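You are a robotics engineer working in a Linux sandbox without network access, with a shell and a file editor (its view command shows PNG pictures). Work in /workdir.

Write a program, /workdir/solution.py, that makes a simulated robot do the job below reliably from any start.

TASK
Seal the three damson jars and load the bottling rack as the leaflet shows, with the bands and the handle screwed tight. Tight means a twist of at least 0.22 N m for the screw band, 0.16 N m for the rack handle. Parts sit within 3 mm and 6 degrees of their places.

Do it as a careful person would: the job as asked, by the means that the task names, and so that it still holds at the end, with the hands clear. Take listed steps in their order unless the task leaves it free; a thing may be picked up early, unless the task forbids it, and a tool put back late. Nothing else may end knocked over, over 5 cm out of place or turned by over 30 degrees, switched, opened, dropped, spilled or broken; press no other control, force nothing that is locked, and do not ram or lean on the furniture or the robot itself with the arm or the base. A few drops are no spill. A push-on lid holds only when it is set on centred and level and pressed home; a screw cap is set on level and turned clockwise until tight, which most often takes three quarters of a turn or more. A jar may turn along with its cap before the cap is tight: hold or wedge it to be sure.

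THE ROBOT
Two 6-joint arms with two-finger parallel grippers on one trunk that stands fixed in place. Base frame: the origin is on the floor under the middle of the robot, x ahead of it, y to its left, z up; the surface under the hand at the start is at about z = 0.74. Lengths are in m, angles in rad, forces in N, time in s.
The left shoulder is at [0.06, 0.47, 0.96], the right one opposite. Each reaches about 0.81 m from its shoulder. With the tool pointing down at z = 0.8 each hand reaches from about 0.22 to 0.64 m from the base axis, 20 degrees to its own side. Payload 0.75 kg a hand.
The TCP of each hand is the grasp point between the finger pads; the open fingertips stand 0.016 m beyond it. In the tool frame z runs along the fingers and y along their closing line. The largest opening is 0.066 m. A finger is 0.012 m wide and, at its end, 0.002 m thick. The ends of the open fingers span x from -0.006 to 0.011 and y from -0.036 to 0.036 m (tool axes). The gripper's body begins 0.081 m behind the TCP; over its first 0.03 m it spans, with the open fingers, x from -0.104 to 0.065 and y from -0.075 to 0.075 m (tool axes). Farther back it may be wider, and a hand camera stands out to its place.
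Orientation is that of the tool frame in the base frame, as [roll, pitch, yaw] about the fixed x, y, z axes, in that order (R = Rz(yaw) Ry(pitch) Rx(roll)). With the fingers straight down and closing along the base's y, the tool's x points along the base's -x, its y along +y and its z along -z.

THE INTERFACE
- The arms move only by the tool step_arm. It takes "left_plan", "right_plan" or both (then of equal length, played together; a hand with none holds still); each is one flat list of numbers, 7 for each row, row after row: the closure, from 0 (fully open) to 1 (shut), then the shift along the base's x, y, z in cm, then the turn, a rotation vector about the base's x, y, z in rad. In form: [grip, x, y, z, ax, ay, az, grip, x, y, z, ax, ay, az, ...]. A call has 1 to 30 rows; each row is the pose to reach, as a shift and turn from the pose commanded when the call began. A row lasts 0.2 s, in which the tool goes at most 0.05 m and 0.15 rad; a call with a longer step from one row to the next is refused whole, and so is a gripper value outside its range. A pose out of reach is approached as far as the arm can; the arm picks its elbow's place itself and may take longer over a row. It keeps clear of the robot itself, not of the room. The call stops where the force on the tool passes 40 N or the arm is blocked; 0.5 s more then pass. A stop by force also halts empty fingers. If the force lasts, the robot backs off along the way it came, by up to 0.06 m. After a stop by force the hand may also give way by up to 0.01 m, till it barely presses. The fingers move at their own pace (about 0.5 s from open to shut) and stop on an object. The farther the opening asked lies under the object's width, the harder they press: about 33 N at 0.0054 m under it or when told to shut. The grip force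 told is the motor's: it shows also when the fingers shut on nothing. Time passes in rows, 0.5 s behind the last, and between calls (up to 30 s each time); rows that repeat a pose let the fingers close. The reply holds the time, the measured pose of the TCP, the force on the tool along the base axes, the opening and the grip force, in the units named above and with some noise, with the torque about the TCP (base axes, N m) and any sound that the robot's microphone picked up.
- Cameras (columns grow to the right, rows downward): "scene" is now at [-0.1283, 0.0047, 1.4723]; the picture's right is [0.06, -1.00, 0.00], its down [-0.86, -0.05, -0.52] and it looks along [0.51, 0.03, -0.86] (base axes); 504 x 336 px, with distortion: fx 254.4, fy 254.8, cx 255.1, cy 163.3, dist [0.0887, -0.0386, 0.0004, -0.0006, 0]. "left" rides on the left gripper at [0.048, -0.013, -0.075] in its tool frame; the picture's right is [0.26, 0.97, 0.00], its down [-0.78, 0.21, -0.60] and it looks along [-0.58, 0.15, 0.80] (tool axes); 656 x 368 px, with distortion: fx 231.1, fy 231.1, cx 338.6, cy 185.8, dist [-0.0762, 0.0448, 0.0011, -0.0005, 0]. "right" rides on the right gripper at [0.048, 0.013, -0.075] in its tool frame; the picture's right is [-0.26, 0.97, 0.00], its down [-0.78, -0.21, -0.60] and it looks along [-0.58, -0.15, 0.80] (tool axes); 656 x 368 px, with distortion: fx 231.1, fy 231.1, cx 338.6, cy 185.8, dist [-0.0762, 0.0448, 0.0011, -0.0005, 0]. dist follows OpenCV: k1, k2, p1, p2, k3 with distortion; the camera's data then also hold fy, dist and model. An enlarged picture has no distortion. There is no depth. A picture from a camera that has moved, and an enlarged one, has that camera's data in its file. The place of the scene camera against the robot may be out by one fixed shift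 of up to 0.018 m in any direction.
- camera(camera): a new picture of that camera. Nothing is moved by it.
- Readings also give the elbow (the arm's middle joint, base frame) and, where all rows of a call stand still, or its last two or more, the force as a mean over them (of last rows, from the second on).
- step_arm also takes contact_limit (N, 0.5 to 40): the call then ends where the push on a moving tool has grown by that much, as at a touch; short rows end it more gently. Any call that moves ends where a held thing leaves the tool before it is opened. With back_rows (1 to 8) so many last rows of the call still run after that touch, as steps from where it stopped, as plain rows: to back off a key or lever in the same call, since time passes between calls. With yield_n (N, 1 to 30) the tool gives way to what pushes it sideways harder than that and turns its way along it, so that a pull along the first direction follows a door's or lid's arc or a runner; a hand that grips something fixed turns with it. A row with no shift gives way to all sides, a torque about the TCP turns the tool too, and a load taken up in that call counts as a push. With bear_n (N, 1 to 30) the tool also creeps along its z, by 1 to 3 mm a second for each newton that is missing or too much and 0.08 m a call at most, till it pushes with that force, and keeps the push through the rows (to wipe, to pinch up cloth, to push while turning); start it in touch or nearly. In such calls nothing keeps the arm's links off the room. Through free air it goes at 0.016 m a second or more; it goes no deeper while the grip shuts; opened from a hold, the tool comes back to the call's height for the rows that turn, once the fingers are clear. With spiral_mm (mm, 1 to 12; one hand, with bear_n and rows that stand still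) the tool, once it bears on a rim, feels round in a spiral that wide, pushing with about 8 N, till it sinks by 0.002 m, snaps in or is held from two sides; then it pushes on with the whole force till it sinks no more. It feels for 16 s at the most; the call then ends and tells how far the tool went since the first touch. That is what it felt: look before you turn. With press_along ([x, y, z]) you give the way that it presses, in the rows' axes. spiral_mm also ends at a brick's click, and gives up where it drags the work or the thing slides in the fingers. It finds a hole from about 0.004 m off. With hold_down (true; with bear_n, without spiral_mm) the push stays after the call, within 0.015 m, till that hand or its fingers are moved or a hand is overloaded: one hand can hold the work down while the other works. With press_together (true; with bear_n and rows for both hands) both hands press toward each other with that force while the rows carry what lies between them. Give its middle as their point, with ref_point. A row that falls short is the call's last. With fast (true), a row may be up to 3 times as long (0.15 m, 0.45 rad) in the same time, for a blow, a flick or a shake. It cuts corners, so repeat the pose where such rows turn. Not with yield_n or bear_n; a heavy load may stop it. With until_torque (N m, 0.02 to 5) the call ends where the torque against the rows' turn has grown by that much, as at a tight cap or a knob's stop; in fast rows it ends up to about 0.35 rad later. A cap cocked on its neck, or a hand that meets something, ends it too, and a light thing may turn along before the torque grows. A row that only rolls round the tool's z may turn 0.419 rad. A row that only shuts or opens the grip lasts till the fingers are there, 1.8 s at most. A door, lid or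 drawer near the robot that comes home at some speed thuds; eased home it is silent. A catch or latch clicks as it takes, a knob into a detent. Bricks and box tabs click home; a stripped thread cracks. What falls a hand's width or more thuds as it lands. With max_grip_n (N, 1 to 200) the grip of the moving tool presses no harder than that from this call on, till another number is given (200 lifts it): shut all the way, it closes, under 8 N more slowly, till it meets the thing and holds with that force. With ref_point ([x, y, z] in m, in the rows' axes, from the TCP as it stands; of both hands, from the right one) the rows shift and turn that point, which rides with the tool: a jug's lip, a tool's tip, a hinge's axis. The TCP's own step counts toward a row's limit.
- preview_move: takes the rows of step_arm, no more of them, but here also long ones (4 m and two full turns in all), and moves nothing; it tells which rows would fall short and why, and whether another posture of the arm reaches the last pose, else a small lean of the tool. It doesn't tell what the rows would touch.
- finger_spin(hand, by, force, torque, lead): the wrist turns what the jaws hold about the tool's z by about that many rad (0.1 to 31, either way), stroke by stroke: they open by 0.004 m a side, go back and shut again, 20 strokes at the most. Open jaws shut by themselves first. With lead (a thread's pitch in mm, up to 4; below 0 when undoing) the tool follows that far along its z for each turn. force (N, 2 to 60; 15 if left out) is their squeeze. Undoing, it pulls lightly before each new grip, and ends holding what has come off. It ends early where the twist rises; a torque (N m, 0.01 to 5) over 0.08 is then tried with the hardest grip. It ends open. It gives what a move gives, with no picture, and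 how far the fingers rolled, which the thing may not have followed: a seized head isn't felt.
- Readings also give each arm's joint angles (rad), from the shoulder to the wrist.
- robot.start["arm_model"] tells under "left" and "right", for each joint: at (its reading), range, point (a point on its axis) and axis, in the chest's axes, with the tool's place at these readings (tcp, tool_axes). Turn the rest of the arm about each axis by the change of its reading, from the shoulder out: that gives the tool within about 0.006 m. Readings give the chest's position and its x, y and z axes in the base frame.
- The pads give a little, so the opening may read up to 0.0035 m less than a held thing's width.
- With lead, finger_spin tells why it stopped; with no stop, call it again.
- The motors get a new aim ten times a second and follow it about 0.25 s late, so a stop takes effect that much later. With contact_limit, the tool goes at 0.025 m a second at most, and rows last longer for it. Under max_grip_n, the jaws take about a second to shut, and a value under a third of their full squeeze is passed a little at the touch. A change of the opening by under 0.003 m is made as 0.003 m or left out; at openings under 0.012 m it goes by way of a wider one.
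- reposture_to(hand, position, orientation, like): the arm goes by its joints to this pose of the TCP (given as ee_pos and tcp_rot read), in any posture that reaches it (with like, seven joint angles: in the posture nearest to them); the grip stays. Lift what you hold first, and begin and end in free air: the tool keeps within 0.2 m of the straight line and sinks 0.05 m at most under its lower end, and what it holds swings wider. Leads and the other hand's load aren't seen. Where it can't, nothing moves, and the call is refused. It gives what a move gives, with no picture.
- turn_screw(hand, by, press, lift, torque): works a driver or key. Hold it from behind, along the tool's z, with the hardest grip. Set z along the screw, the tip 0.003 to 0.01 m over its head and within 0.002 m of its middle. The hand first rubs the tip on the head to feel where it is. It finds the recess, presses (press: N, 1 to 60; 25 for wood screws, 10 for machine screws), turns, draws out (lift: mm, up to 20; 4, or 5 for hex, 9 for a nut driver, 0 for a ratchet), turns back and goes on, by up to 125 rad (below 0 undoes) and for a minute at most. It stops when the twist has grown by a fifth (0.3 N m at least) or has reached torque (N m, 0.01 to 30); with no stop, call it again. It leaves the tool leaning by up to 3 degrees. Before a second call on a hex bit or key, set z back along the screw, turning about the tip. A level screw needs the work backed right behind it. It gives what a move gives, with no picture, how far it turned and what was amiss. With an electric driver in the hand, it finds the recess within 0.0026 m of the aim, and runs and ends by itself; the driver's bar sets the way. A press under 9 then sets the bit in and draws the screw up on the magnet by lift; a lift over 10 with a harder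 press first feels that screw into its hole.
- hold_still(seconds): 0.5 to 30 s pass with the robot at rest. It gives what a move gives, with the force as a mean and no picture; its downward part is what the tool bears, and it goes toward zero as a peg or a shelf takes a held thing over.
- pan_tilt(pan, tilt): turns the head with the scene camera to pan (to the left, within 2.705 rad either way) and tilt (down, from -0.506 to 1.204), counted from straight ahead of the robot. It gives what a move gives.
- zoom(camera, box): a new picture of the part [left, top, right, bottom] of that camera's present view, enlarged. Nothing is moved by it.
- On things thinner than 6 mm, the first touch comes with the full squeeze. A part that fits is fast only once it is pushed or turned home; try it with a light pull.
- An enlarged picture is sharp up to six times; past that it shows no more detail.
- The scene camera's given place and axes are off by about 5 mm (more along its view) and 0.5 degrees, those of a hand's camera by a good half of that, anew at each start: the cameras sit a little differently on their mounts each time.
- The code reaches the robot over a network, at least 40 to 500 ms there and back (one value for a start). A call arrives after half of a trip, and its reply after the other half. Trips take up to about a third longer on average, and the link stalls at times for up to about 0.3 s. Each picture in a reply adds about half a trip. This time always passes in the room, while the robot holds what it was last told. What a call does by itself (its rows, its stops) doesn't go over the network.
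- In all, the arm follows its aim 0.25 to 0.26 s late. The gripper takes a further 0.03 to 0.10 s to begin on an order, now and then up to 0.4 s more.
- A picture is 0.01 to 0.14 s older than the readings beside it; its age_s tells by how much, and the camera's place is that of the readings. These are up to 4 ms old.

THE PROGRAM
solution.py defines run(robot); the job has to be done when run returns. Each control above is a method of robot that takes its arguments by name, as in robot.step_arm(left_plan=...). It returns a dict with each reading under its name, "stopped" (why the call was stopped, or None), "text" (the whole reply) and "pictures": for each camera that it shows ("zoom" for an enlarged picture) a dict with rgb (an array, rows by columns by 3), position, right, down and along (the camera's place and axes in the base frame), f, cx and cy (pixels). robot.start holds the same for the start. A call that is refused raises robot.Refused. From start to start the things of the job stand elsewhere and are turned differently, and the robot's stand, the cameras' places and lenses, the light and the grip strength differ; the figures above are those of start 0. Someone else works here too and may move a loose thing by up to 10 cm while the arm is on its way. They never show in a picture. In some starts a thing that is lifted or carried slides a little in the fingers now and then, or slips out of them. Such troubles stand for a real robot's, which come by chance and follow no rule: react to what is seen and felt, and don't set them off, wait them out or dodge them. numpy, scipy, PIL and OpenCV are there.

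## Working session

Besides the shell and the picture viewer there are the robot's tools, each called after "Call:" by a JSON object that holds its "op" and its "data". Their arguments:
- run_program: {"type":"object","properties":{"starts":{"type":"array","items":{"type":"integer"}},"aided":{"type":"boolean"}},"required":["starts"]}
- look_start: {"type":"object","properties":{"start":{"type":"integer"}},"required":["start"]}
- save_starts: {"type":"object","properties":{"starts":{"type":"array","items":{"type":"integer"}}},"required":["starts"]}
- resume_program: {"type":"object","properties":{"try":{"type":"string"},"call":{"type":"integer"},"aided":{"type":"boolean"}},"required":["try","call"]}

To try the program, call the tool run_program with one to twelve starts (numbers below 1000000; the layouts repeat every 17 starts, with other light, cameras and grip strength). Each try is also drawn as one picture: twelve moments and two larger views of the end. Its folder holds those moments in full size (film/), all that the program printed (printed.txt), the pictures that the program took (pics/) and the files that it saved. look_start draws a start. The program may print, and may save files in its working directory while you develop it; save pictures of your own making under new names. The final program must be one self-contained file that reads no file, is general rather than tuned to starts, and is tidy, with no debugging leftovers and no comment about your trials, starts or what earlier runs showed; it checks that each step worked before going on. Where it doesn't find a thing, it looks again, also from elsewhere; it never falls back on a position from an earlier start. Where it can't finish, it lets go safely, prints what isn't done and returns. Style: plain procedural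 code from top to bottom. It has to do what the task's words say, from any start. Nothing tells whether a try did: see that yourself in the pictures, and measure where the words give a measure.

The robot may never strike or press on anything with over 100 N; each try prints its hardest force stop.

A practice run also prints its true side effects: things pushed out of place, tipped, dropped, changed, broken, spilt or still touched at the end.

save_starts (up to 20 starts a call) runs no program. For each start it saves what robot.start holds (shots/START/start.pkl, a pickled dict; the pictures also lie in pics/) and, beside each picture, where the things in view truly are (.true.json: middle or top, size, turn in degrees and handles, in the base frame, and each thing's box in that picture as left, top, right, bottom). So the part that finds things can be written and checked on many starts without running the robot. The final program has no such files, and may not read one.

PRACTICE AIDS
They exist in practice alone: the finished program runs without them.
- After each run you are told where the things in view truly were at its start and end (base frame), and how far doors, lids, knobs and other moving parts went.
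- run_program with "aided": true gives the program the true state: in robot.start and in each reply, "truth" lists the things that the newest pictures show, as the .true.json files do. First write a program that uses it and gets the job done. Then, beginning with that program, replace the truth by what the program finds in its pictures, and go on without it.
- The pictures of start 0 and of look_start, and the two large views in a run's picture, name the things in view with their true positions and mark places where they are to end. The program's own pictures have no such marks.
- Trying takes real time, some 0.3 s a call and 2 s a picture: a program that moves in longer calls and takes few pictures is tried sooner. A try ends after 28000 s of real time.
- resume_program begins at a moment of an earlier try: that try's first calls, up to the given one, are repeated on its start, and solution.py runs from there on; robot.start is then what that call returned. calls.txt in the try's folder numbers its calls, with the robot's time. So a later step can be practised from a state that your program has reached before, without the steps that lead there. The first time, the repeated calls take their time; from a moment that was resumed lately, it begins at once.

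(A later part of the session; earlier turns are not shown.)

```bash
cd /workdir
cat src/a_core.py src/d_motion.py
```

```text
"""Seal three damson jars and load the bottling rack as the leaflet shows."""
import itertools

import cv2
import numpy as np
from scipy.optimize import least_squares
from scipy.spatial.transform import Rotation

# ---------------------------------------------------------------- geometry

TABLE = 0.74
UP = np.array([0.0, 0.0, 1.0])
EYE = np.eye(3)
DOWN = np.diag([-1.0, 1.0, -1.0])


def norm(v):
    return float(np.linalg.norm(v))


def unit(v):
    return np.asarray(v, float) / max(norm(v), 1e-12)


def cross(a, b):
    return np.array([a[1] * b[2] - a[2] * b[1], a[2] * b[0] - a[0] * b[2], a[0] * b[1] - a[1] * b[0]])


def rx(a):
    c, s = np.cos(a), np.sin(a)
    return np.array([[1, 0, 0], [0, c, -s], [0, s, c]])


def ry(a):
    c, s = np.cos(a), np.sin(a)
    return np.array([[c, 0, s], [0, 1, 0], [-s, 0, c]])


def rz(a):
    c, s = np.cos(a), np.sin(a)
    return np.array([[c, -s, 0], [s, c, 0], [0, 0, 1]])


def turn(v):
    """The rotation matrix of a rotation vector."""
    return cv2.Rodrigues(np.asarray(v, float))[0]


def turn_of(R):
    """The rotation vector of a rotation matrix."""
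    return Rotation.from_matrix(R).as_rotvec()


def angle(a, b):
    return float(np.arctan2(norm(cross(a, b)), np.dot(a, b)))


def swing(a, b):
    """The smallest rotation that takes direction a to direction b."""
    axis = cross(a, b)
    if norm(axis) < 1e-9:
        axis = cross(a, [0.6, 0.7, 0.3])
    return turn(unit(axis) * angle(a, b))


def heading(a):
    return np.array([np.cos(a), np.sin(a), 0.0])


def compose(a, b):
    """Poses are (position, rotation) pairs; this is pose b, given in frame a, in a's own frame of reference."""
    return a[0] + a[1] @ b[0], a[1] @ b[1]


def invert(a):
    return -a[1].T @ a[0], a[1].T


def shifted(a, d):
    return a[0] + d, a[1]


# ---------------------------------------------------------------- the arms' kinematics

SIDE = {"left": -1, "right": 1}
OTHER = {"left": "right", "right": "left"}
SHOULDER = {hand: np.array([0.06, -0.47 * s, 0.96]) for hand, s in SIDE.items()}
UPPER_ARM = np.array([0.05955, 0.0, 0.3])
FOREARM = 0.3
WRIST_TO_TCP = 0.1997
LINK_TO_TOOL = np.array([[0, 0, 1.0], [0, 1, 0], [-1, 0, 0]])
# Joint ranges that are used: the elbow stays bent and the wrist stays away from its straight, singular posture.
JOINT_MIN = np.array([-1.2, -1.1, 0.42, -2.9, 0.28, -2.97])
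JOINT_MAX = np.array([1.7, 1.21, 2.9, 2.9, 2.12, 2.97])
OVERRUN = np.array([0.05, 0.01, 0.02, 0.05, 0.04, 0.05])  # how far a move that is under way may pass them
MAX_OPENING = 0.066

ARM = {}


def chain(hand, q):
    """The nominal tool pose at joint angles q, with the joints' axes and a point on each."""
    s, base = SIDE[hand], SHOULDER[hand]
    waist = rz(s * q[0])
    upper = waist @ ry(q[1])
    fore = upper @ ry(q[2] - np.pi / 2)
    rolled = fore @ rx(s * q[3])
    palm = rolled @ ry(q[4]) @ rx(s * q[5])
    elbow = base + upper @ UPPER_ARM
    wrist = elbow + FOREARM * fore[:, 0]
    axes = np.array([s * UP, waist[:, 1], waist[:, 1], s * fore[:, 0], rolled[:, 1], s * palm[:, 0]])
    points = np.array([base, base, elbow, wrist, wrist, wrist])
    return wrist + WRIST_TO_TCP * palm[:, 0], palm @ LINK_TO_TOOL, axes, points


def forward(hand, q):
    return chain(hand, q)[:2]


def inverse(hand, pose):
    """Joint angles for a nominal tool pose, or None where it is out of reach."""
    s, palm = SIDE[hand], pose[1] @ LINK_TO_TOOL.T
    w = pose[0] - WRIST_TO_TCP * palm[:, 0] - SHOULDER[hand]
    out, a, d = np.hypot(w[0], w[1]), norm(UPPER_ARM), norm(w)
    if not 0.05 < d < a + FOREARM - 1e-4:
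        return None
    kink = np.arctan2(UPPER_ARM[0], UPPER_ARM[2])
    waist = np.arctan2(w[1], w[0])
    lift = np.arctan2(out, w[2]) - np.arccos((a * a + d * d - FOREARM ** 2) / (2 * a * d)) - kink
    bend = np.pi - np.arccos((a * a + FOREARM ** 2 - d * d) / (2 * a * FOREARM)) + kink
    M = (rz(waist) @ ry(lift + bend - np.pi / 2)).T @ palm
    return np.array([s * waist, lift, bend, s * np.arctan2(M[1, 0], -M[2, 0]),
                     np.arccos(np.clip(M[0, 0], -1, 1)), s * np.arctan2(M[0, 1], M[0, 2])])


def gravity_levers(q):
    """How hard the arm's weight pulls on each joint, as a lever arm in m."""
    pitch = q[1] + q[2] - np.pi / 2
    upper = UPPER_ARM[0] * np.cos(q[1]) + UPPER_ARM[2] * np.sin(q[1])
    palm = 0.03 * (np.cos(pitch) * np.cos(q[4]) - np.sin(pitch) * np.cos(q[3]) * np.sin(q[4]))
    fore = 0.52 * FOREARM * np.cos(pitch) + palm
    twist = -0.03 * np.cos(pitch) * np.sin(q[3]) * np.sin(q[4])
    nod = 0.03 * (np.cos(pitch) * np.cos(q[3]) * np.cos(q[4]) - np.sin(pitch) * np.sin(q[4]))
    return np.array([0.0, 0.83 * upper + fore, fore, twist, nod, 0.0])


# An arm's errors: joint zeros (6), bending under its weight (6), base shift and turn (6), camera shift and turn (6).
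ERROR_SPREAD = np.array([0.02, 0.02, 0.02, 0.03, 0.03, 0.04, 1e-6, 0.03, 0.06, 0.1, 0.1, 1e-6,
                         0.008, 0.008, 0.008, 0.01, 0.01, 0.01, 0.004, 0.004, 0.004, 0.008, 0.008, 0.008])


def camera_pose(hand, q, errors=None):
    """Where a hand's camera truly is when its arm reads q."""
    e = ARM[hand]["errors"] if errors is None else errors
    p, R = forward(hand, q + e[:6] + e[6:12] * gravity_levers(q))
    B = turn(e[15:18])
    flange = SHOULDER[hand] + e[12:15] + B @ (p - SHOULDER[hand]), B @ R
    mount = ARM[hand]["mount"]
    return compose(flange, (mount[0] + e[18:21], turn(e[21:24]) @ mount[1]))


def tool_pose(hand, q=None):
    """Where the fingers truly are when the arm reads q (by default: now)."""
    return compose(camera_pose(hand, ARM[hand]["q"] if q is None else q), ARM[hand]["fingers"])


def joints_for(hand, pose, margin=0.0):
    """The readings at which the fingers truly have this pose, or None where the arm cannot take it."""
    e, mount = ARM[hand]["errors"], ARM[hand]["mount"]
    camera = compose(pose, invert(ARM[hand]["fingers"]))
    p, R = compose(camera, invert((mount[0] + e[18:21], turn(e[21:24]) @ mount[1])))
    B = turn(-e[15:18])
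    q = inverse(hand, (SHOULDER[hand] + B @ (p - SHOULDER[hand] - e[12:15]), B @ R))
    if q is None:
        return None
    q = q - e[:6]
    q = q - e[6:12] * gravity_levers(q)
    q[5] = (q[5] + np.pi) % (2 * np.pi) - np.pi
    return q if (q > JOINT_MIN + margin).all() and (q < JOINT_MAX - margin).all() else None




# ---------------------------------------------------------------- moving the arms

WORLD = {"parts": [], "boxes": {}, "mishaps": [], "wrenched": set(), "strictness": 1.0, "grazing": 0.0}
# The joints are springs with friction: N m per rad, and the sag and half dead band in rad (per m of gravity lever).
STIFFNESS = np.array([43.0, 265.0, 227.0, 10.6, 37.1, 10.4])
SAG = np.array([0.0, 0.076, 0.04, 0.45, 0.45, 0.0])
DEAD_BAND = np.array([0.002, 0.008, 0.0065, 0.003, 0.0045, 0.003])
BAND_PER_SAG = np.array([0.0, 0.53, 0.4, 0.0, 0.0, 0.0])
SHOULDER_LAG = 0.075  # further behind its command than this, the shoulder has no torque left to lift the arm
EASY_LOAD, HARD_LOAD = 0.032, 0.035  # the shoulder's sag at which it lifts with ease, and at which it may not lift at all
JOINT_SCATTER = np.array([0.0013, 0.0018, 0.0027, 0.0025, 0.0025, 0.0022])
FAR_OFF = np.array([0.025] * 3 + [0.12] * 3)  # m and rad by which a free tool never misses its goal
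NO_PUSH = np.zeros(6)


def read_pose(reply, hand):
    return np.array(reply[hand + "_ee_pos"]), Rotation.from_euler("xyz", reply[hand + "_tcp_rot"]).as_matrix()


def take_readings(reply):
    """Note the jaws' openings and the joint angles; these come in coarse steps, so the tool's pose refines them."""
    for hand, arm in ARM.items():
        if hand + "_ee_pos" in reply:
            rough, weights = np.delete(reply[hand + "_joint angles"], 2), np.array([6, 6, 6, 0.6, 0.6, 0.6])
            (p, R), (p0, R0) = read_pose(reply, hand), forward(hand, rough)
            J, miss = weights[:, None] * jacobian(hand, rough), weights * np.r_[p - p0, turn_of(R @ R0.T)]
            arm["q"] = rough + np.linalg.solve(J.T @ J + np.eye(6), J.T @ miss)
            arm["width"] = reply[hand + "_gripper_width"]


def order(name, **arguments):
    try:
        reply = getattr(WORLD["robot"], name)(**arguments)
    except WORLD["robot"].Refused as refusal:
        raise RuntimeError(f"{name} was refused: {refusal}") from None
    take_readings(reply)
    return reply


def press(force):
    """The push (force and torque) of a tool that presses down with this force."""
    return np.r_[-force * UP, 0, 0, 0]


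def jacobian(hand, q, point=(0.0, 0.0, 0.0)):
    """How a point of the tool shifts, and the tool turns, with each joint."""
    p, R, axes, points = chain(hand, q)
    return np.vstack([np.cross(axes, p + R @ point - points).T, axes.T])


def aim_for(hand, q, way, push=NO_PUSH):
    """The command that leaves the readings at q, each joint coming its way (1, -1, 0), while the tool exerts push."""
    arm = ARM[hand]
    sag = SAG * gravity_levers(q) - jacobian(hand, q).T @ (push + np.r_[0, 0, arm["weight"], 0, 0, 0]) / STIFFNESS
    return q - sag - arm["sag"] + way * (DEAD_BAND + BAND_PER_SAG * np.abs(sag) + arm["band"])


def shoulder_load(hand, q, weight):
    """How far (rad) the shoulder sags under the arm and a weight (N) in the hand."""
    return SAG[1] * gravity_levers(q)[1] + weight * norm((forward(hand, q)[0] - SHOULDER[hand])[:2]) / STIFFNESS[1]


def send(hand, aims, **options):
    """Command joint angles one after the other, a row each; steps too long for a row are divided."""
    arm, poses, last = ARM[hand], [], ARM[hand]["aim"]
    for aim in aims:
        a, b = forward(hand, last), forward(hand, aim)
        n = int(max(norm(b[0] - a[0]) / 0.042, norm(turn_of(b[1] @ a[1].T)) / 0.135)) + 1
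        poses += [last + (aim - last) * (i + 1) / n for i in range(n)]
        last = aim
    while poses:
        start, plan = forward(hand, arm["aim"]), []
        for aim in poses[:30]:
            p, R = forward(hand, aim)
            plan += [arm["closure"], *(100 * (p - start[0])), *turn_of(R @ start[1].T)]
        reply = order("step_arm", **{hand + "_plan": [float(x) for x in plan]}, **options)
        arm["aim"], poses = poses[:30][-1], poses[30:]
        trouble = reply["stopped"] or any("out of reach" in key for key in reply)
        if trouble:
            arm["aim"], arm["lost"] = aim_for(hand, arm["q"], 0), True
            raise RuntimeError(f"the {hand} arm was stopped: {reply['stopped'] or 'out of reach'}")
    return reply


def recover_command(hand):
    """After a stop the arm's command is not known; give it an absolute one where it stands."""
    arm = ARM[hand]
    aim = aim_for(hand, np.clip(arm["q"], JOINT_MIN, JOINT_MAX), 0)
    p, R = forward(hand, aim)
    order("reposture_to", hand=hand, position=p.tolist(), orientation=Rotation.from_matrix(R).as_euler("xyz").tolist(),
          like=np.insert(aim, 2, 0.0).tolist())
    arm["aim"], arm["lost"] = aim, False


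def drive(hand, path, push=NO_PUSH, free=True, **options):
    """Lead the readings through the joint angles of path. In free air, the miss teaches the arm's sag and friction."""
    arm = ARM[hand]
    at, way, run, aims = arm["q"].copy(), np.zeros(6), np.zeros(6), []
    for q in path:
        step = np.where(np.abs(q - at) > 0.0005, q - at, 0)
        run = np.where(step * run < 0, 0, run) + step
        way = np.sign(run)
        if not aims:
            aims.append(aim_for(hand, at, 0.8 * way, push))
        spare = SHOULDER_LAG - (at - aim_for(hand, at, -1, push))[1]
        rows = int(max(0.0, -step[1]) / max(0.006, 1.4 * spare)) + 1
        aims += [aim_for(hand, at + step * (i + 1) / rows, way, push) for i in range(rows)]
        at = at + step
    reply = send(hand, aims + [aims[-1], aim_for(hand, at, 0, push)], **options)
    if free and (np.abs(jacobian(hand, at) @ (arm["q"] - at)) > FAR_OFF).any():
        arm["lost"] = True
        raise RuntimeError(f"the {hand} arm has not got where it was sent")
    if free:
        miss = np.clip(arm["q"] - at, -0.01, 0.01) * (np.abs(run) > 0.004)
        arm["sag"] = np.clip(arm["sag"] + 0.2 * miss, -0.015, 0.015)
        arm["band"] = np.clip(arm["band"] - 0.1 * way * miss, -0.5 * DEAD_BAND, DEAD_BAND)
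    return reply


def reachable(hand, pose):
    """Joint angles for a pose; where that is just out of reach, the tool leans a little, its wrist towards the shoulder."""
    hinge = unit(cross(pose[1][:, 2], pose[0] - SHOULDER[hand]))
    for lean in (0.0, 0.012, 0.025, 0.04, 0.06, 0.09):
        q = joints_for(hand, (pose[0], turn(lean * hinge) @ pose[1]), -OVERRUN)
        if q is not None:
            return q
    raise RuntimeError(f"the {hand} arm cannot reach there")


def between(a, b, share):
    """The pose this share of the way from a to b."""
    return a[0] + share * (b[0] - a[0]), turn(share * turn_of(b[1] @ a[1].T)) @ a[1]


def line_to(hand, pose, step):
    """Joint angles along the straight way from the fingers' present pose."""
    start = tool_pose(hand)
    n = int(max(norm(pose[0] - start[0]) / step, norm(turn_of(pose[1] @ start[1].T)) / 0.1)) + 1
    path = [joints_for(hand, between(start, pose, (i + 1) / n)) for i in range(n - 1)]
    return [q for q in path if q is not None] + [reachable(hand, pose)]


def glide(hand, pose, step=0.012, **options):
    return drive(hand, line_to(hand, pose, step), **options)


def settle(hand, pose, point, slack, tries=6, up=UP):
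    """Bring a point of the tool to within slack (m along x, y and up, and rad) of its place in pose.

    Every joint that moves adds its own scatter, so each try moves those that give it the best chance.
    """
    goal, scale = pose[0] + pose[1] @ point, np.diag(1 / np.r_[slack, slack[3], 3 * slack[3]])
    scale[:2, 2] = -up[:2] / slack[:2]
    for attempt in range(tries + 1):
        q, now = ARM[hand]["q"], tool_pose(hand)
        miss = scale @ np.r_[goal - now[0] - now[1] @ point, turn_of(pose[1] @ now[1].T)]
        if norm(miss) < 1 + 0.7 * attempt / tries or attempt == tries:
            return norm(miss)
        J, choices = scale @ jacobian(hand, q, point), []
        for pick in range(1, 64):
            used = np.array([pick >> j & 1 for j in range(6)], bool)
            step = np.zeros(6)
            step[used] = np.linalg.solve(J[:, used].T @ J[:, used] + 100 * np.eye(used.sum()), J[:, used].T @ miss)
            rest, spread = miss - J @ step, (J * used * JOINT_SCATTER ** 2) @ J.T + 0.3 * np.eye(6)
            choices.append((rest @ np.linalg.solve(spread, rest) + np.linalg.slogdet(spread)[1], step))
        drive(hand, [q + min(choices, key=lambda choice: choice[0])[1]])


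def set_jaws(hand, width, force=200):
    """Open the jaws to a width, or with width 0 shut them with no more than this force; gives the opening."""
    ARM[hand]["closure"] = float(np.clip(1 - width / MAX_OPENING, 0, 1))
    send(hand, [ARM[hand]["aim"]] * (3 if width else 5), max_grip_n=force)
    return ARM[hand]["width"]


def start_arms(robot):
    WORLD["robot"] = robot
    for hand in SIDE:
        lens = read_view(robot.start["pictures"][hand])
        mount = compose(invert(read_pose(robot.start, hand)), lens["pose"])
        ARM[hand] = {"lens": lens, "mount": mount, "fingers": invert(mount), "errors": np.zeros(24), "closure": 0.0,
                     "sag": np.zeros(6), "band": np.zeros(6), "weight": 0.0, "lost": True, "held": None}
    take_readings(robot.start)
    for hand in SIDE:
        recover_command(hand)
```

```bash
cd /workdir && cat src/i_hands.py src/k_main.py
```

```text
# ---------------------------------------------------------------- taking and setting down

SQUEEZE = {"ring": 12, "lid": 25}
LEAST_FIT = {"jar": 0.33, "ring": 0.45, "lid": 0.45, "band": 0.45, "held band": 0.63, "handle": 0.55, "thermometer": 0.42,
             "rack": 0.55}


def best_of(fits):
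    return max(fits, key=lambda fit: fit["good"])


def refit(view, part, search, spread, reach=0.001, sway=0.0):
    """Find a part again near where it is thought to be; tells whether it is there.

    With sway (rad), it is also tried leaning by that much. A jar shows many rims, and its fit may settle on the wrong ones.
    """
    kind, pose, covers = part["kind"], part["pose"], covers_of(part)
    fit = align([view], [(kind, pose)], spread, search, covers, reach)
    if kind == "jar" and search > 0.003 and fit["good"] < 0.5:
        starts = [shifted(pose, d) for d in lattice(0, 0, [-2, 2, 4])]
        fit = best_of([fit] + [align([view], [(kind, start)], spread, search, covers) for start in starts])
        starts = [shifted(fit["pose"], d) for d in lattice(*3 * [[-2.5, 0, 2.5]])]
        fit = best_of(align([view], [(kind, start)], [0.002] * 6, 0.0, covers) for start in starts)
    if sway and fit["good"] < 0.8:
        leaning = polish([view], kind, pose, search, sway, covers)
        fit = leaning if leaning["good"] > fit["good"] + 0.1 and leaning["count"] > 0.6 * fit["count"] else fit
    if fit["good"] < LEAST_FIT[kind] or fit["count"] < 40:
        return False
    part["pose"] = plumbed(kind, fit["pose"])
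    return True


def see_rack(view):
    """Find the rack again, and with it all that it holds; tells whether it is seen."""
    fit = fit_rack(view, [0.004, 0.004, 0.0015, 0.004, 0.004, 0.02], 0.012, 0.0007)
    seen = fit["good"] >= LEAST_FIT["rack"] and fit["count"] >= 40
    if seen:
        move_rack(fit["pose"])
    return seen


def in_sight(hand, q, kind, pose, near, reach=0.05):
    """The share of a part's edges within reach of a point that a hand's camera would see at readings q."""
    arm = ARM[hand]
    view = dict(arm["lens"], pose=camera_pose(hand, q), tool=tool_pose(hand, q))
    mask_fingers(view, arm["width"])
    held = [(arm["held"]["kind"], compose(view["tool"], arm["held"]["grip"]))] if arm["held"] else []
    covers = [other for other in others_than() if other[1] is not pose]
    every, (P, pixels, _) = seen_edges(view, kind, pose)[0], seen_edges(view, kind, pose, held + covers)
    seen = P[in_view(view, pixels, 12)]
    return (np.linalg.norm(seen - near, axis=1) < reach).sum() / ((np.linalg.norm(every - near, axis=1) < reach).sum() + 1)


def look_from(hand, tool, rises, part, near, reach=0.05):
    """Take the tool over a pose, by one of the rises, to where its camera has the best view of a part near a point."""
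    spheres, choices, steps = tool_spheres(hand), [], np.linspace(-1.2e3, 1.2e3, 7) * reach
    for offset in lattice(steps, steps, 1e3 * np.array(rises)):
        q = joints_for(hand, shifted(tool, offset), 0.02)
        room = gap(arm_spheres(hand, q, spheres), (), 0.016) if q is not None and norm(offset[:2]) < 1.3 * reach else 0
        if room > 0.008:
            steep = unit(camera_pose(hand, q)[0] - near)[2]
            choices.append((in_sight(hand, q, part["kind"], part["pose"], near, reach) + 0.5 * min(steep, 0.85)
                            - 0.1 * norm(offset) / reach - 0.05 * posture_cost(q) + 15 * room, q))
    if not choices:
        raise no_room(f"the {hand} arm cannot get over the {part['kind']}")
    travel(hand, max(choices, key=lambda choice: choice[0])[1])


def stance(hand, pose, grip, skip, rise=0.02):
    tool = best_stance(hand, pose, grip, skip, rise)[1]
    if tool is None:
        raise no_room(f"the {hand} hand has no room there")
    return tool


def facing(pose, grip, tool):
    """The tool pose for this grip on a part that is turned most nearly like tool."""
    R = pose[1].T @ tool[1] @ grip["pose"][1]
    return tool_at(pose, grip, np.arctan2(R[1, 0] - R[0, 1], R[0, 0] + R[1, 1]))


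def holds(hand, grip):
    """Whether the jaws have stopped at the width of this grip."""
    return max(0.0015, grip["width"] - 0.005) < ARM[hand]["width"] < grip["width"] + 0.003


def close_in(hand, tool, pad):
    """Bring the open jaws straight in from close by; gives how far off they end, in units of what is to be expected."""
    settle(hand, shifted(tool, 0.02 * way_out(tool)), pad, [0.0015, 0.0015, 0.003, 0.03], 3)
    glide(hand, shifted(tool, 0.002 * UP), 0.005, free=False)
    return settle(hand, tool, pad, [0.0015, 0.0015, 0.001, 0.03], 5)


def reach_round(hand, part, grip, tool):
    """Look at a part from close by and bring the open jaws round it, the tool being turned about like tool."""
    kind = part["kind"]
    sway = 0.06 if kind in TILTS or part["pose"][1][2, 2] < 0.998 else 0.01
    spread = [0.01, 0.01, 0.004 if part.get("done") else 0.002, sway, sway, sway]
    park(OTHER[hand])
    set_jaws(hand, grip["opening"])
    for tolerance in (4, 8):
        for distance, search in ((0.06, 0.02), (0.022, 0.004)):
            q = joints_for(hand, shifted(tool, distance * way_out(tool)))
            travel(hand, reachable(hand, shifted(tool, 0.035 * way_out(tool))) if q is None else q)
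            if not refit(hand_view(hand, surroundings(kind, part["pose"], search + 0.003)), part, search, spread):
                forget(part)
                raise RuntimeError(f"the {kind} is not where it was")
            tool = facing(part["pose"], grip, tool)
        if close_in(hand, tool, grip["pad"]) < tolerance:
            return
        glide(hand, shifted(tool, 0.03 * way_out(tool)), 0.007, free=False)
    raise RuntimeError(f"the fingers do not get round the {kind}")


def grasp(hand, part, grip, tool, force):
    """Shut the jaws on a part; gives the tool's pose just before they shut. The grip counts as a mishap till all is well."""
    WORLD["mishaps"].append((part["kind"], hand, grip["number"]))
    reach_round(hand, part, grip, tool)
    tool = tool_pose(hand)
    set_jaws(hand, 0, force)
    if not holds(hand, grip):
        raise RuntimeError(f"the jaws have missed the {part['kind']}")
    return tool


def lift(hand):
    """Raise the held part straight up till it is free of what it was in or round."""
    arm = ARM[hand]
    kind, pose = arm["held"]["kind"], compose(tool_pose(hand), arm["held"]["grip"])
    points = np.vstack([carried(other[1], part_spheres(other[0])) for other in others_than()])[:, :3]
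    near = points[np.linalg.norm((points - middle(kind, pose))[:, :2], axis=1) < RADIUS[kind] + 0.005]
    height = max(0.04, near[:, 2].max(initial=0) - TABLE - headroom(carried(pose, part_spheres(kind))) + 0.015)
    drive(hand, [raised(hand, arm["q"], z) for z in np.r_[0.003, 0.008, np.arange(0.015, height, 0.012), height]])


def take(hand, part, grip):
    """Grip a part; the jaws have centred it between them."""
    arm, kind = ARM[hand], part["kind"]
    tool = grasp(hand, part, grip, stance(hand, part["pose"], grip, [part]), SQUEEZE.get(kind, 200))
    p, R = compose(invert(tool), part["pose"])
    centre = p + R[:, 2] * ((grip["pad"] - p) @ R[:, 2])
    square = swing(R[:, 2], R[:, 2] * [1, 0, 1])
    part["grip"] = centre * [1, 0, 1] + grip["pose"][0] * [0, 1, 0] + square @ (p - centre), square @ R
    part["hold"], part["hand"], arm["held"], arm["weight"] = grip, hand, part, WEIGHT[kind]


def see_foot(view):
    """Learn from a close picture of a long part's foot how it has swung between the fingers."""
    part = ARM[view["hand"]]["held"]
    kind, pose, covers = part["kind"], compose(view["tool"], part["grip"]), covers_of(part)
    pad = view["tool"][0] + view["tool"][1] @ part["hold"]["pad"]
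    fit = refine(lambda motion: [(view, None) + seen_edges(view, kind, moved(pose, pad, motion), covers)],
                 pad, [0.0001] * 3 + [0.01] * 3, np.zeros(6), 0.0008)
    part["grip"] = compose(invert(view["tool"]), moved(pose, pad, fit["motion"]))


def see_held(view):
    """Learn how the held part has slid, and swung about the jaws' closing line; tells whether it is seen."""
    part, (p, R) = ARM[view["hand"]]["held"], view["tool"]
    kind, pose, covers = part["kind"].replace("band", "held band"), compose(view["tool"], part["grip"]), covers_of(part)
    if kind == "jar":
        best = align([view], [(kind, pose)], [0.001] * 3 + [0.02] * 3, 0.0, covers)
    else:
        best = {"good": -1.0}
        for swung in (0.0, 0.15, -0.15, 0.3, -0.3, 0.45, -0.45):
            trial = moved(pose, p + R @ part["hold"]["pad"], np.r_[0, 0, 0, swung * R[:, 1]])
            fit = align([view], [(kind, trial)], [0.003] * 3 + [0.06] * 3, 0.007, covers, 0.002)
            best = fit if fit["good"] > best["good"] + 0.07 else best
            if best["good"] > max(0.65, LEAST_FIT[kind] + 0.07):
                break
    seen = best["good"] > LEAST_FIT[kind] and best["count"] >= 40
    part["pose"] = best["pose"] if seen else pose
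    part["grip"] = compose(invert(view["tool"]), part["pose"])
    return seen


def check_grip(hand, points=(), needed=True):
    """See how the part lies in the fingers, in a picture that also shows the points; gives that picture."""
    part = ARM[hand]["held"]
    view = hand_view(hand, np.vstack([surroundings(part["kind"], compose(tool_pose(hand), part["grip"]), 0.01), *points]))
    if not holds(hand, part["hold"]):
        raise RuntimeError(f"the {part['kind']} has slipped")
    if not see_held(view) and needed and part["kind"] != "jar":
        raise RuntimeError(f"the {part['kind']} is not in the fingers as it was")
    return view


def tool_for(hand, pose, like, skip):
    """The tool pose, turned about like this one if it can be, that brings the held part to a pose; or None."""
    part = ARM[hand]["held"]
    grip = dict(part["hold"], pose=part["grip"])
    tool = facing(pose, grip, like)
    if joints_for(hand, tool, 0.01) is not None and angle(tool[1][:, 2], like[1][:, 2]) < 0.15:
        return tool
    return best_stance(hand, pose, grip, skip)[1]


def height_over(hand, pose):
    return compose(tool_pose(hand), ARM[hand]["held"]["grip"])[0][2] - pose[0][2]


def let_go(hand, opening):
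    """Stop pressing, open the jaws and draw them away."""
    arm, tool = ARM[hand], tool_pose(hand)
    if arm["held"]:
        arm["held"].update(pose=compose(tool, arm["held"]["grip"]), hand=None)
    arm["held"], arm["weight"] = None, 0.0
    drive(hand, [arm["q"]], free=False)
    set_jaws(hand, opening)
    glide(hand, shifted(tool, 0.035 * way_out(tool)), 0.007)


def way_down(hand, tool):
    """How far the tool can sink till the held part meets the table or the gripper's body comes close to it."""
    part, body = ARM[hand]["held"], hand_spheres(MAX_OPENING)
    return min(headroom(carried(compose(tool, part["grip"]), part_spheres(part["kind"]))),
               headroom(carried(tool, body[body[:, 3] > 0])) - 0.003)


def release(hand):
    """Lower the held part the last bit on to the table, let go and see how it has come to rest."""
    part, tool = ARM[hand]["held"], tool_pose(hand)
    glide(hand, shifted(tool, -(way_down(hand, tool) + 0.001) * UP), 0.002, free=False)
    let_go(hand, part["hold"]["opening"])
    view = hand_view(hand, surroundings(part["kind"], part["pose"], 0.02))
    if not refit(view, part, 0.006, [0.005] * 3 + [0.08] * 3) and not inspect(part):
        forget(part)
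        raise RuntimeError(f"the {part['kind']} has not stayed where it was put")


def put_down(hand, pose):
    """Lay the held part on the table."""
    part = ARM[hand]["held"]
    tool = stance(hand, pose, part["hold"], [part])
    travel(hand, raised(hand, reachable(hand, tool), 0.05))
    check_grip(hand, needed=False)
    tool = tool_for(hand, pose, tool, [part]) or tool
    glide(hand, shifted(tool, (0.008 - way_down(hand, tool)) * UP))
    release(hand)


def draw_in(hand):
    """Draw a part that is too heavy to lift at this reach towards the shoulder and leave it there; tells whether it did."""
    arm, tool, spheres, ways = ARM[hand], tool_pose(hand), tool_spheres(hand), []

    def strain(q):
        return max(EASY_LOAD, shoulder_load(hand, q, arm["weight"]))

    if strain(arm["q"]) < HARD_LOAD:
        return False
    room = min(0.008, gap(arm_spheres(hand, arm["q"], spheres)) - 0.0005)
    for veer in (0.0, 0.3, -0.3, 0.6, -0.6, 0.9, -0.9):
        way, inward = [arm["q"]], rz(veer) @ unit((SHOULDER[hand] - tool[0]) * [1, 1, 0])
        while strain(way[-1]) > EASY_LOAD and len(way) < 60:
            q = joints_for(hand, shifted(tool, 0.002 * len(way) * inward + 0.004 * UP))
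            if q is None or gap(arm_spheres(hand, q, spheres)) < room:
                break
            way.append(q)
        ways.append(way)
    way = min(ways, key=lambda way: strain(way[-1]))
    if len(way) < 10:
        return False
    drive(hand, way[1:], free=False)
    release(hand)
    return True


def back_off():
    """After something went wrong: get the hands clear, keeping hold of what is still in them."""
    for hand, arm in ARM.items():
        if arm["held"] and not holds(hand, arm["held"]["hold"]):
            forget(arm["held"])
            arm["held"], arm["weight"] = None, 0.0
        if not arm["held"] and arm["closure"] == 1:
            set_jaws(hand, arm["width"] + 0.012)
        if arm["lost"]:
            recover_command(hand)
        height = tool_pose(hand)[0][2] - TABLE
        if arm["held"] and height < 0.26:
            lift(hand)
        elif height < 0.2:
            drive(hand, [raised(hand, arm["q"], z) for z in (0.01, 0.025, 0.045)])


# ---------------------------------------------------------------- the job

MOST_FAILURES = 10


def empty_hands():
    """Put down what the hands hold; where a grip leaves no room for that, the part is let go just over the table."""
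    for hand, arm in ARM.items():
        part = arm["held"]
        if part:
            poses = [(shifted(pose, z * UP), 1e3 * z) for pose in resting_poses(part) for z in (0.0, 0.012, 0.024)]
            put_down(hand, min(poses, key=lambda pair: best_stance(hand, pair[0], part["hold"], [part])[0] + pair[1])[0])


def untightened(kind):
    """The parts of this kind that are in their places but still have to be screwed tight."""
    return [part for part in WORLD["parts"] if part["kind"] == kind in TIGHT and part.get("done") and not part.get("tight")]


def make_move(kind):
    """Bring a part of this kind, or one that is in its way, one move further."""
    part, (hand, number), goal = next_move(kind)
    take(hand, part, grips(part["kind"])[number])
    if not draw_in(hand):
        lift(hand)
        (put_in if isinstance(goal, int) else put_down)(hand, goal)
    WORLD["mishaps"].pop()


def take_stock(kind, wary):
    """Empty the hands and see where everything is, parts of this kind in the rack included."""
    back_off()
    empty_hands()
    if "head error" not in WORLD:
        get_bearings()
    adopt(survey(wary), kind)
    search_table(wary)


def load(kind):
    """Put all parts of a kind in their places; after a failure, look at everything anew and go on."""
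    failures, in_doubt = 0, missing(kind)
    for _ in range(50):
        if not untightened(kind) and not open_places(kind):
            return
        try:
            if in_doubt:
                take_stock(kind, "table" in WORLD)
                in_doubt = False
            if untightened(kind):
                screw(untightened(kind)[0])
            elif open_places(kind):
                make_move(kind)
            WORLD["grazing"] = 0.0
        except Exception as trouble:
            failures, in_doubt = failures + 1, True
            if failures > MOST_FAILURES:
                raise
            print(f"Trying again: {trouble}.")
    raise RuntimeError(f"the {kind} does not get to its place")


def finish_safely():
    """Put down what is still held and take the hands out of the way."""
    for _ in range(4):
        try:
            back_off()
            empty_hands()
            for hand in SIDE:
                park(hand)
            return
        except Exception as trouble:
            print(f"While clearing up: {trouble}.")


def run(robot):
    to_do = list(STEPS)
    try:
        start_arms(robot)
        order("pan_tilt", pan=0.08, tilt=0.9)
        while to_do:
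            load(to_do[0])
            to_do.pop(0)
        twists = [f"{part['kind']} {part['twist']:.2f}" for part in WORLD["parts"] if part.get("tight")]
        print(f"The rack is loaded. Twists felt (N m): {', '.join(twists)}.")
    except Exception as trouble:
        print(f"Giving up: {trouble}. Not done: {', '.join(to_do)}.")
    finish_safely()
```

View /workdir/runs/051_start228/film.png

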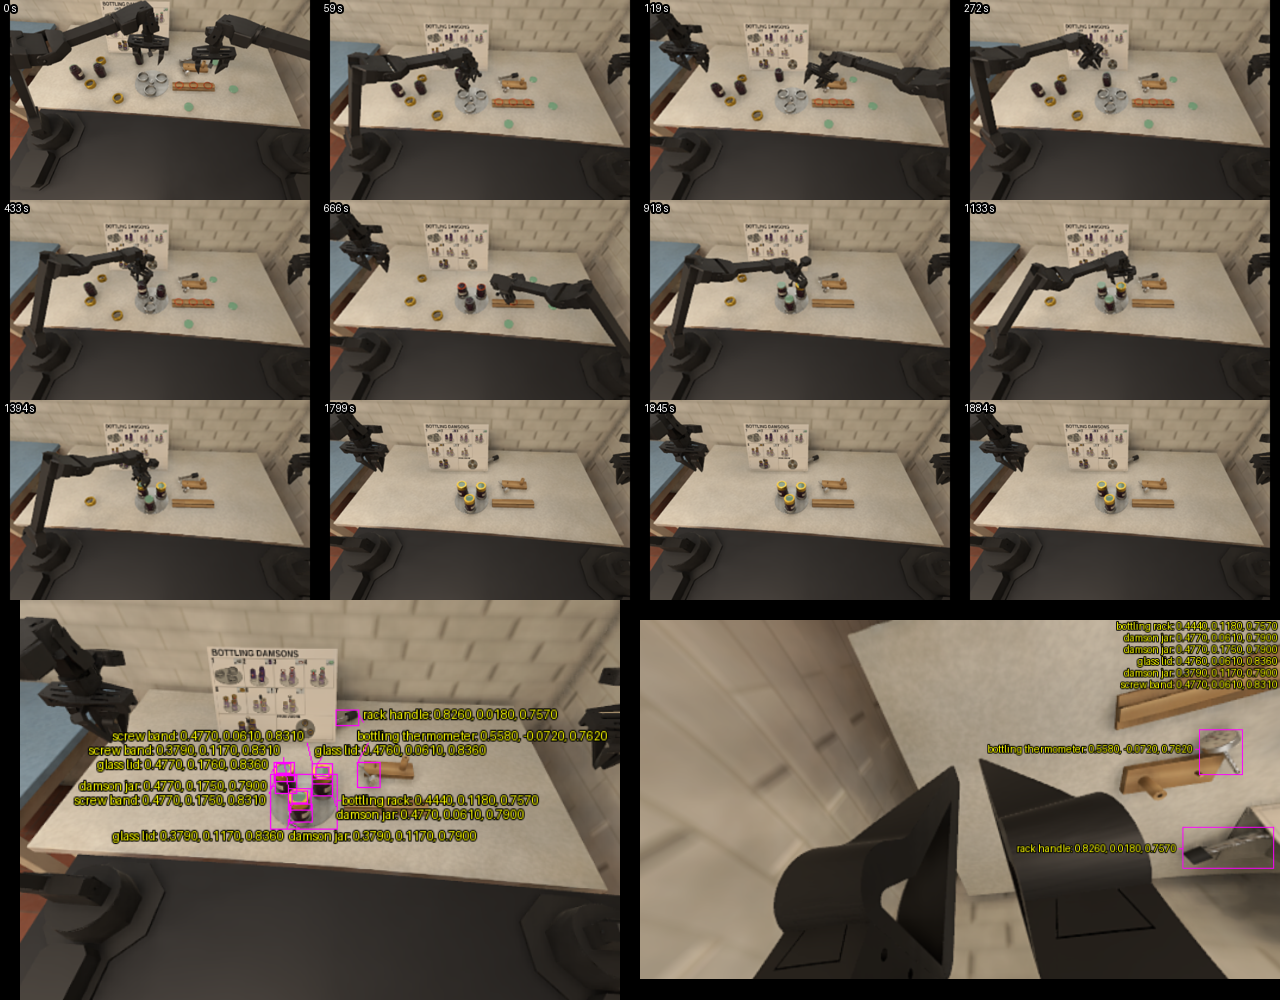

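```bash
cd /workdir && grep -n "left the tool" runs/051_start228/calls.txt | cut -c1-200; n=$(grep -n "left the tool" runs/051_start228/calls.txt | tail -1 | cut -d: -f1); sed -n "$((n-14)),$((n+3))p" runs/051_start228/calls.txt | cut -c1-260; cat tmp/pm.py tmp/mont.py tmp/dl.sh
```

```text
# pm.py RUN from to : picture number -> call, time, for pictures not of the head's mosaics
import sys,glob,json,os
run=sys.argv[1]; C=[l.split() for l in open(f'/workdir/runs/{run}/calls.txt')]; C=[c for c in C if c[3] in('zoom','camera')]
P=sorted(glob.glob(f'/workdir/runs/{run}/pics/*.json'),key=lambda f:int(os.path.basename(f).split('_')[0]))
P=[p for p in P if int(os.path.basename(p).split('_')[0])>0]; print(len(C),len(P)); out=[]
for c,p in zip(C[::-1],P[::-1]):
    n=int(os.path.basename(p).split('_')[0]); j=json.load(open(p))
    if int(sys.argv[2])<=n<=int(sys.argv[3]) and (j['position'][2]<1.4 or 'scene' in p): out.append(f"{n}(c{c[0]},{float(c[1]):.0f}s{',HEAD' if 'scene' in p else ''})")
print(' '.join(out[::-1]))
# mont.py RUN cols width id,id,...  -> tmp/a.png
import sys,glob,cv2,numpy as np
run,cols,w=sys.argv[1],int(sys.argv[2]),int(sys.argv[3]); T=[]
for i in sys.argv[4].split(','):
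    f=glob.glob(f'/workdir/runs/{run}/pics/{int(i):03d}_*.png')[0]; im=cv2.imread(f); im=cv2.resize(im,(w,w*368//656),interpolation=cv2.INTER_AREA)
    cv2.putText(im,i,(4,16),0,0.55,(0,255,255),2); T.append(im)
T+=[0*T[0]]*(-len(T)%cols)
cv2.imwrite('/workdir/tmp/a.png',np.vstack([np.hstack(T[i:i+cols]) for i in range(0,len(T),cols)]))
# dl.sh RUN from to [exclude regex]
awk -F'[][]' -v a=$2 -v b=$3 '$2>=a && $2<=b' $(ls -d runs/*start$1 | tail -1)/debug.txt | grep -v "twist\|snap${4:+\\|$4}" | sed 's/  */ /g' | cut -c1-170sed: invalid option -- '1'
Usage: sed [OPTION]... {script-only-if-no-other-script} [input-file]...

  -n, --quiet, --silent
                 suppress automatic printing of pattern space
      --debug
                 annotate program execution
  -e script, --expression=script
                 add the script to the commands to be executed
  -f script-file, --file=script-file
                 add the contents of script-file to the commands to be executed
  --follow-symlinks
                 follow symlinks when processing in place
  -i[SUFFIX], --in-place[=SUFFIX]
                 edit files in place (makes backup if SUFFIX supplied)
  -l N, --line-length=N
                 specify the desired line-wrap length for the 'l' command
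  --posix
                 disable all GNU extensions.
  -E, -r, --regexp-extended
                 use extended regular expressions in the script
                 (for portability use POSIX -E).
  -s, --separate
                 consider files as separate rather than as a single,
                 continuous long stream.
      --sandbox
                 operate in sandbox mode (disable e/r/w commands).
  -u, --unbuffered
                 load minimal amounts of data from the input files and flush
                 the output buffers more often
  -z, --null-data
                 separate lines by NUL characters
      --help     display this help and exit
      --version  output version information and exit

If no -e, --expression, -f, or --file option is given, then the first
non-option argument is taken as the sed script to interpret.  All
remaining arguments are names of input files; if no input files are
specified, then the standard input is read.

GNU sed home page: <https://www.gnu.org/software/sed/>.
General help using GNU software: <https://www.gnu.org/gethelp/>.
```

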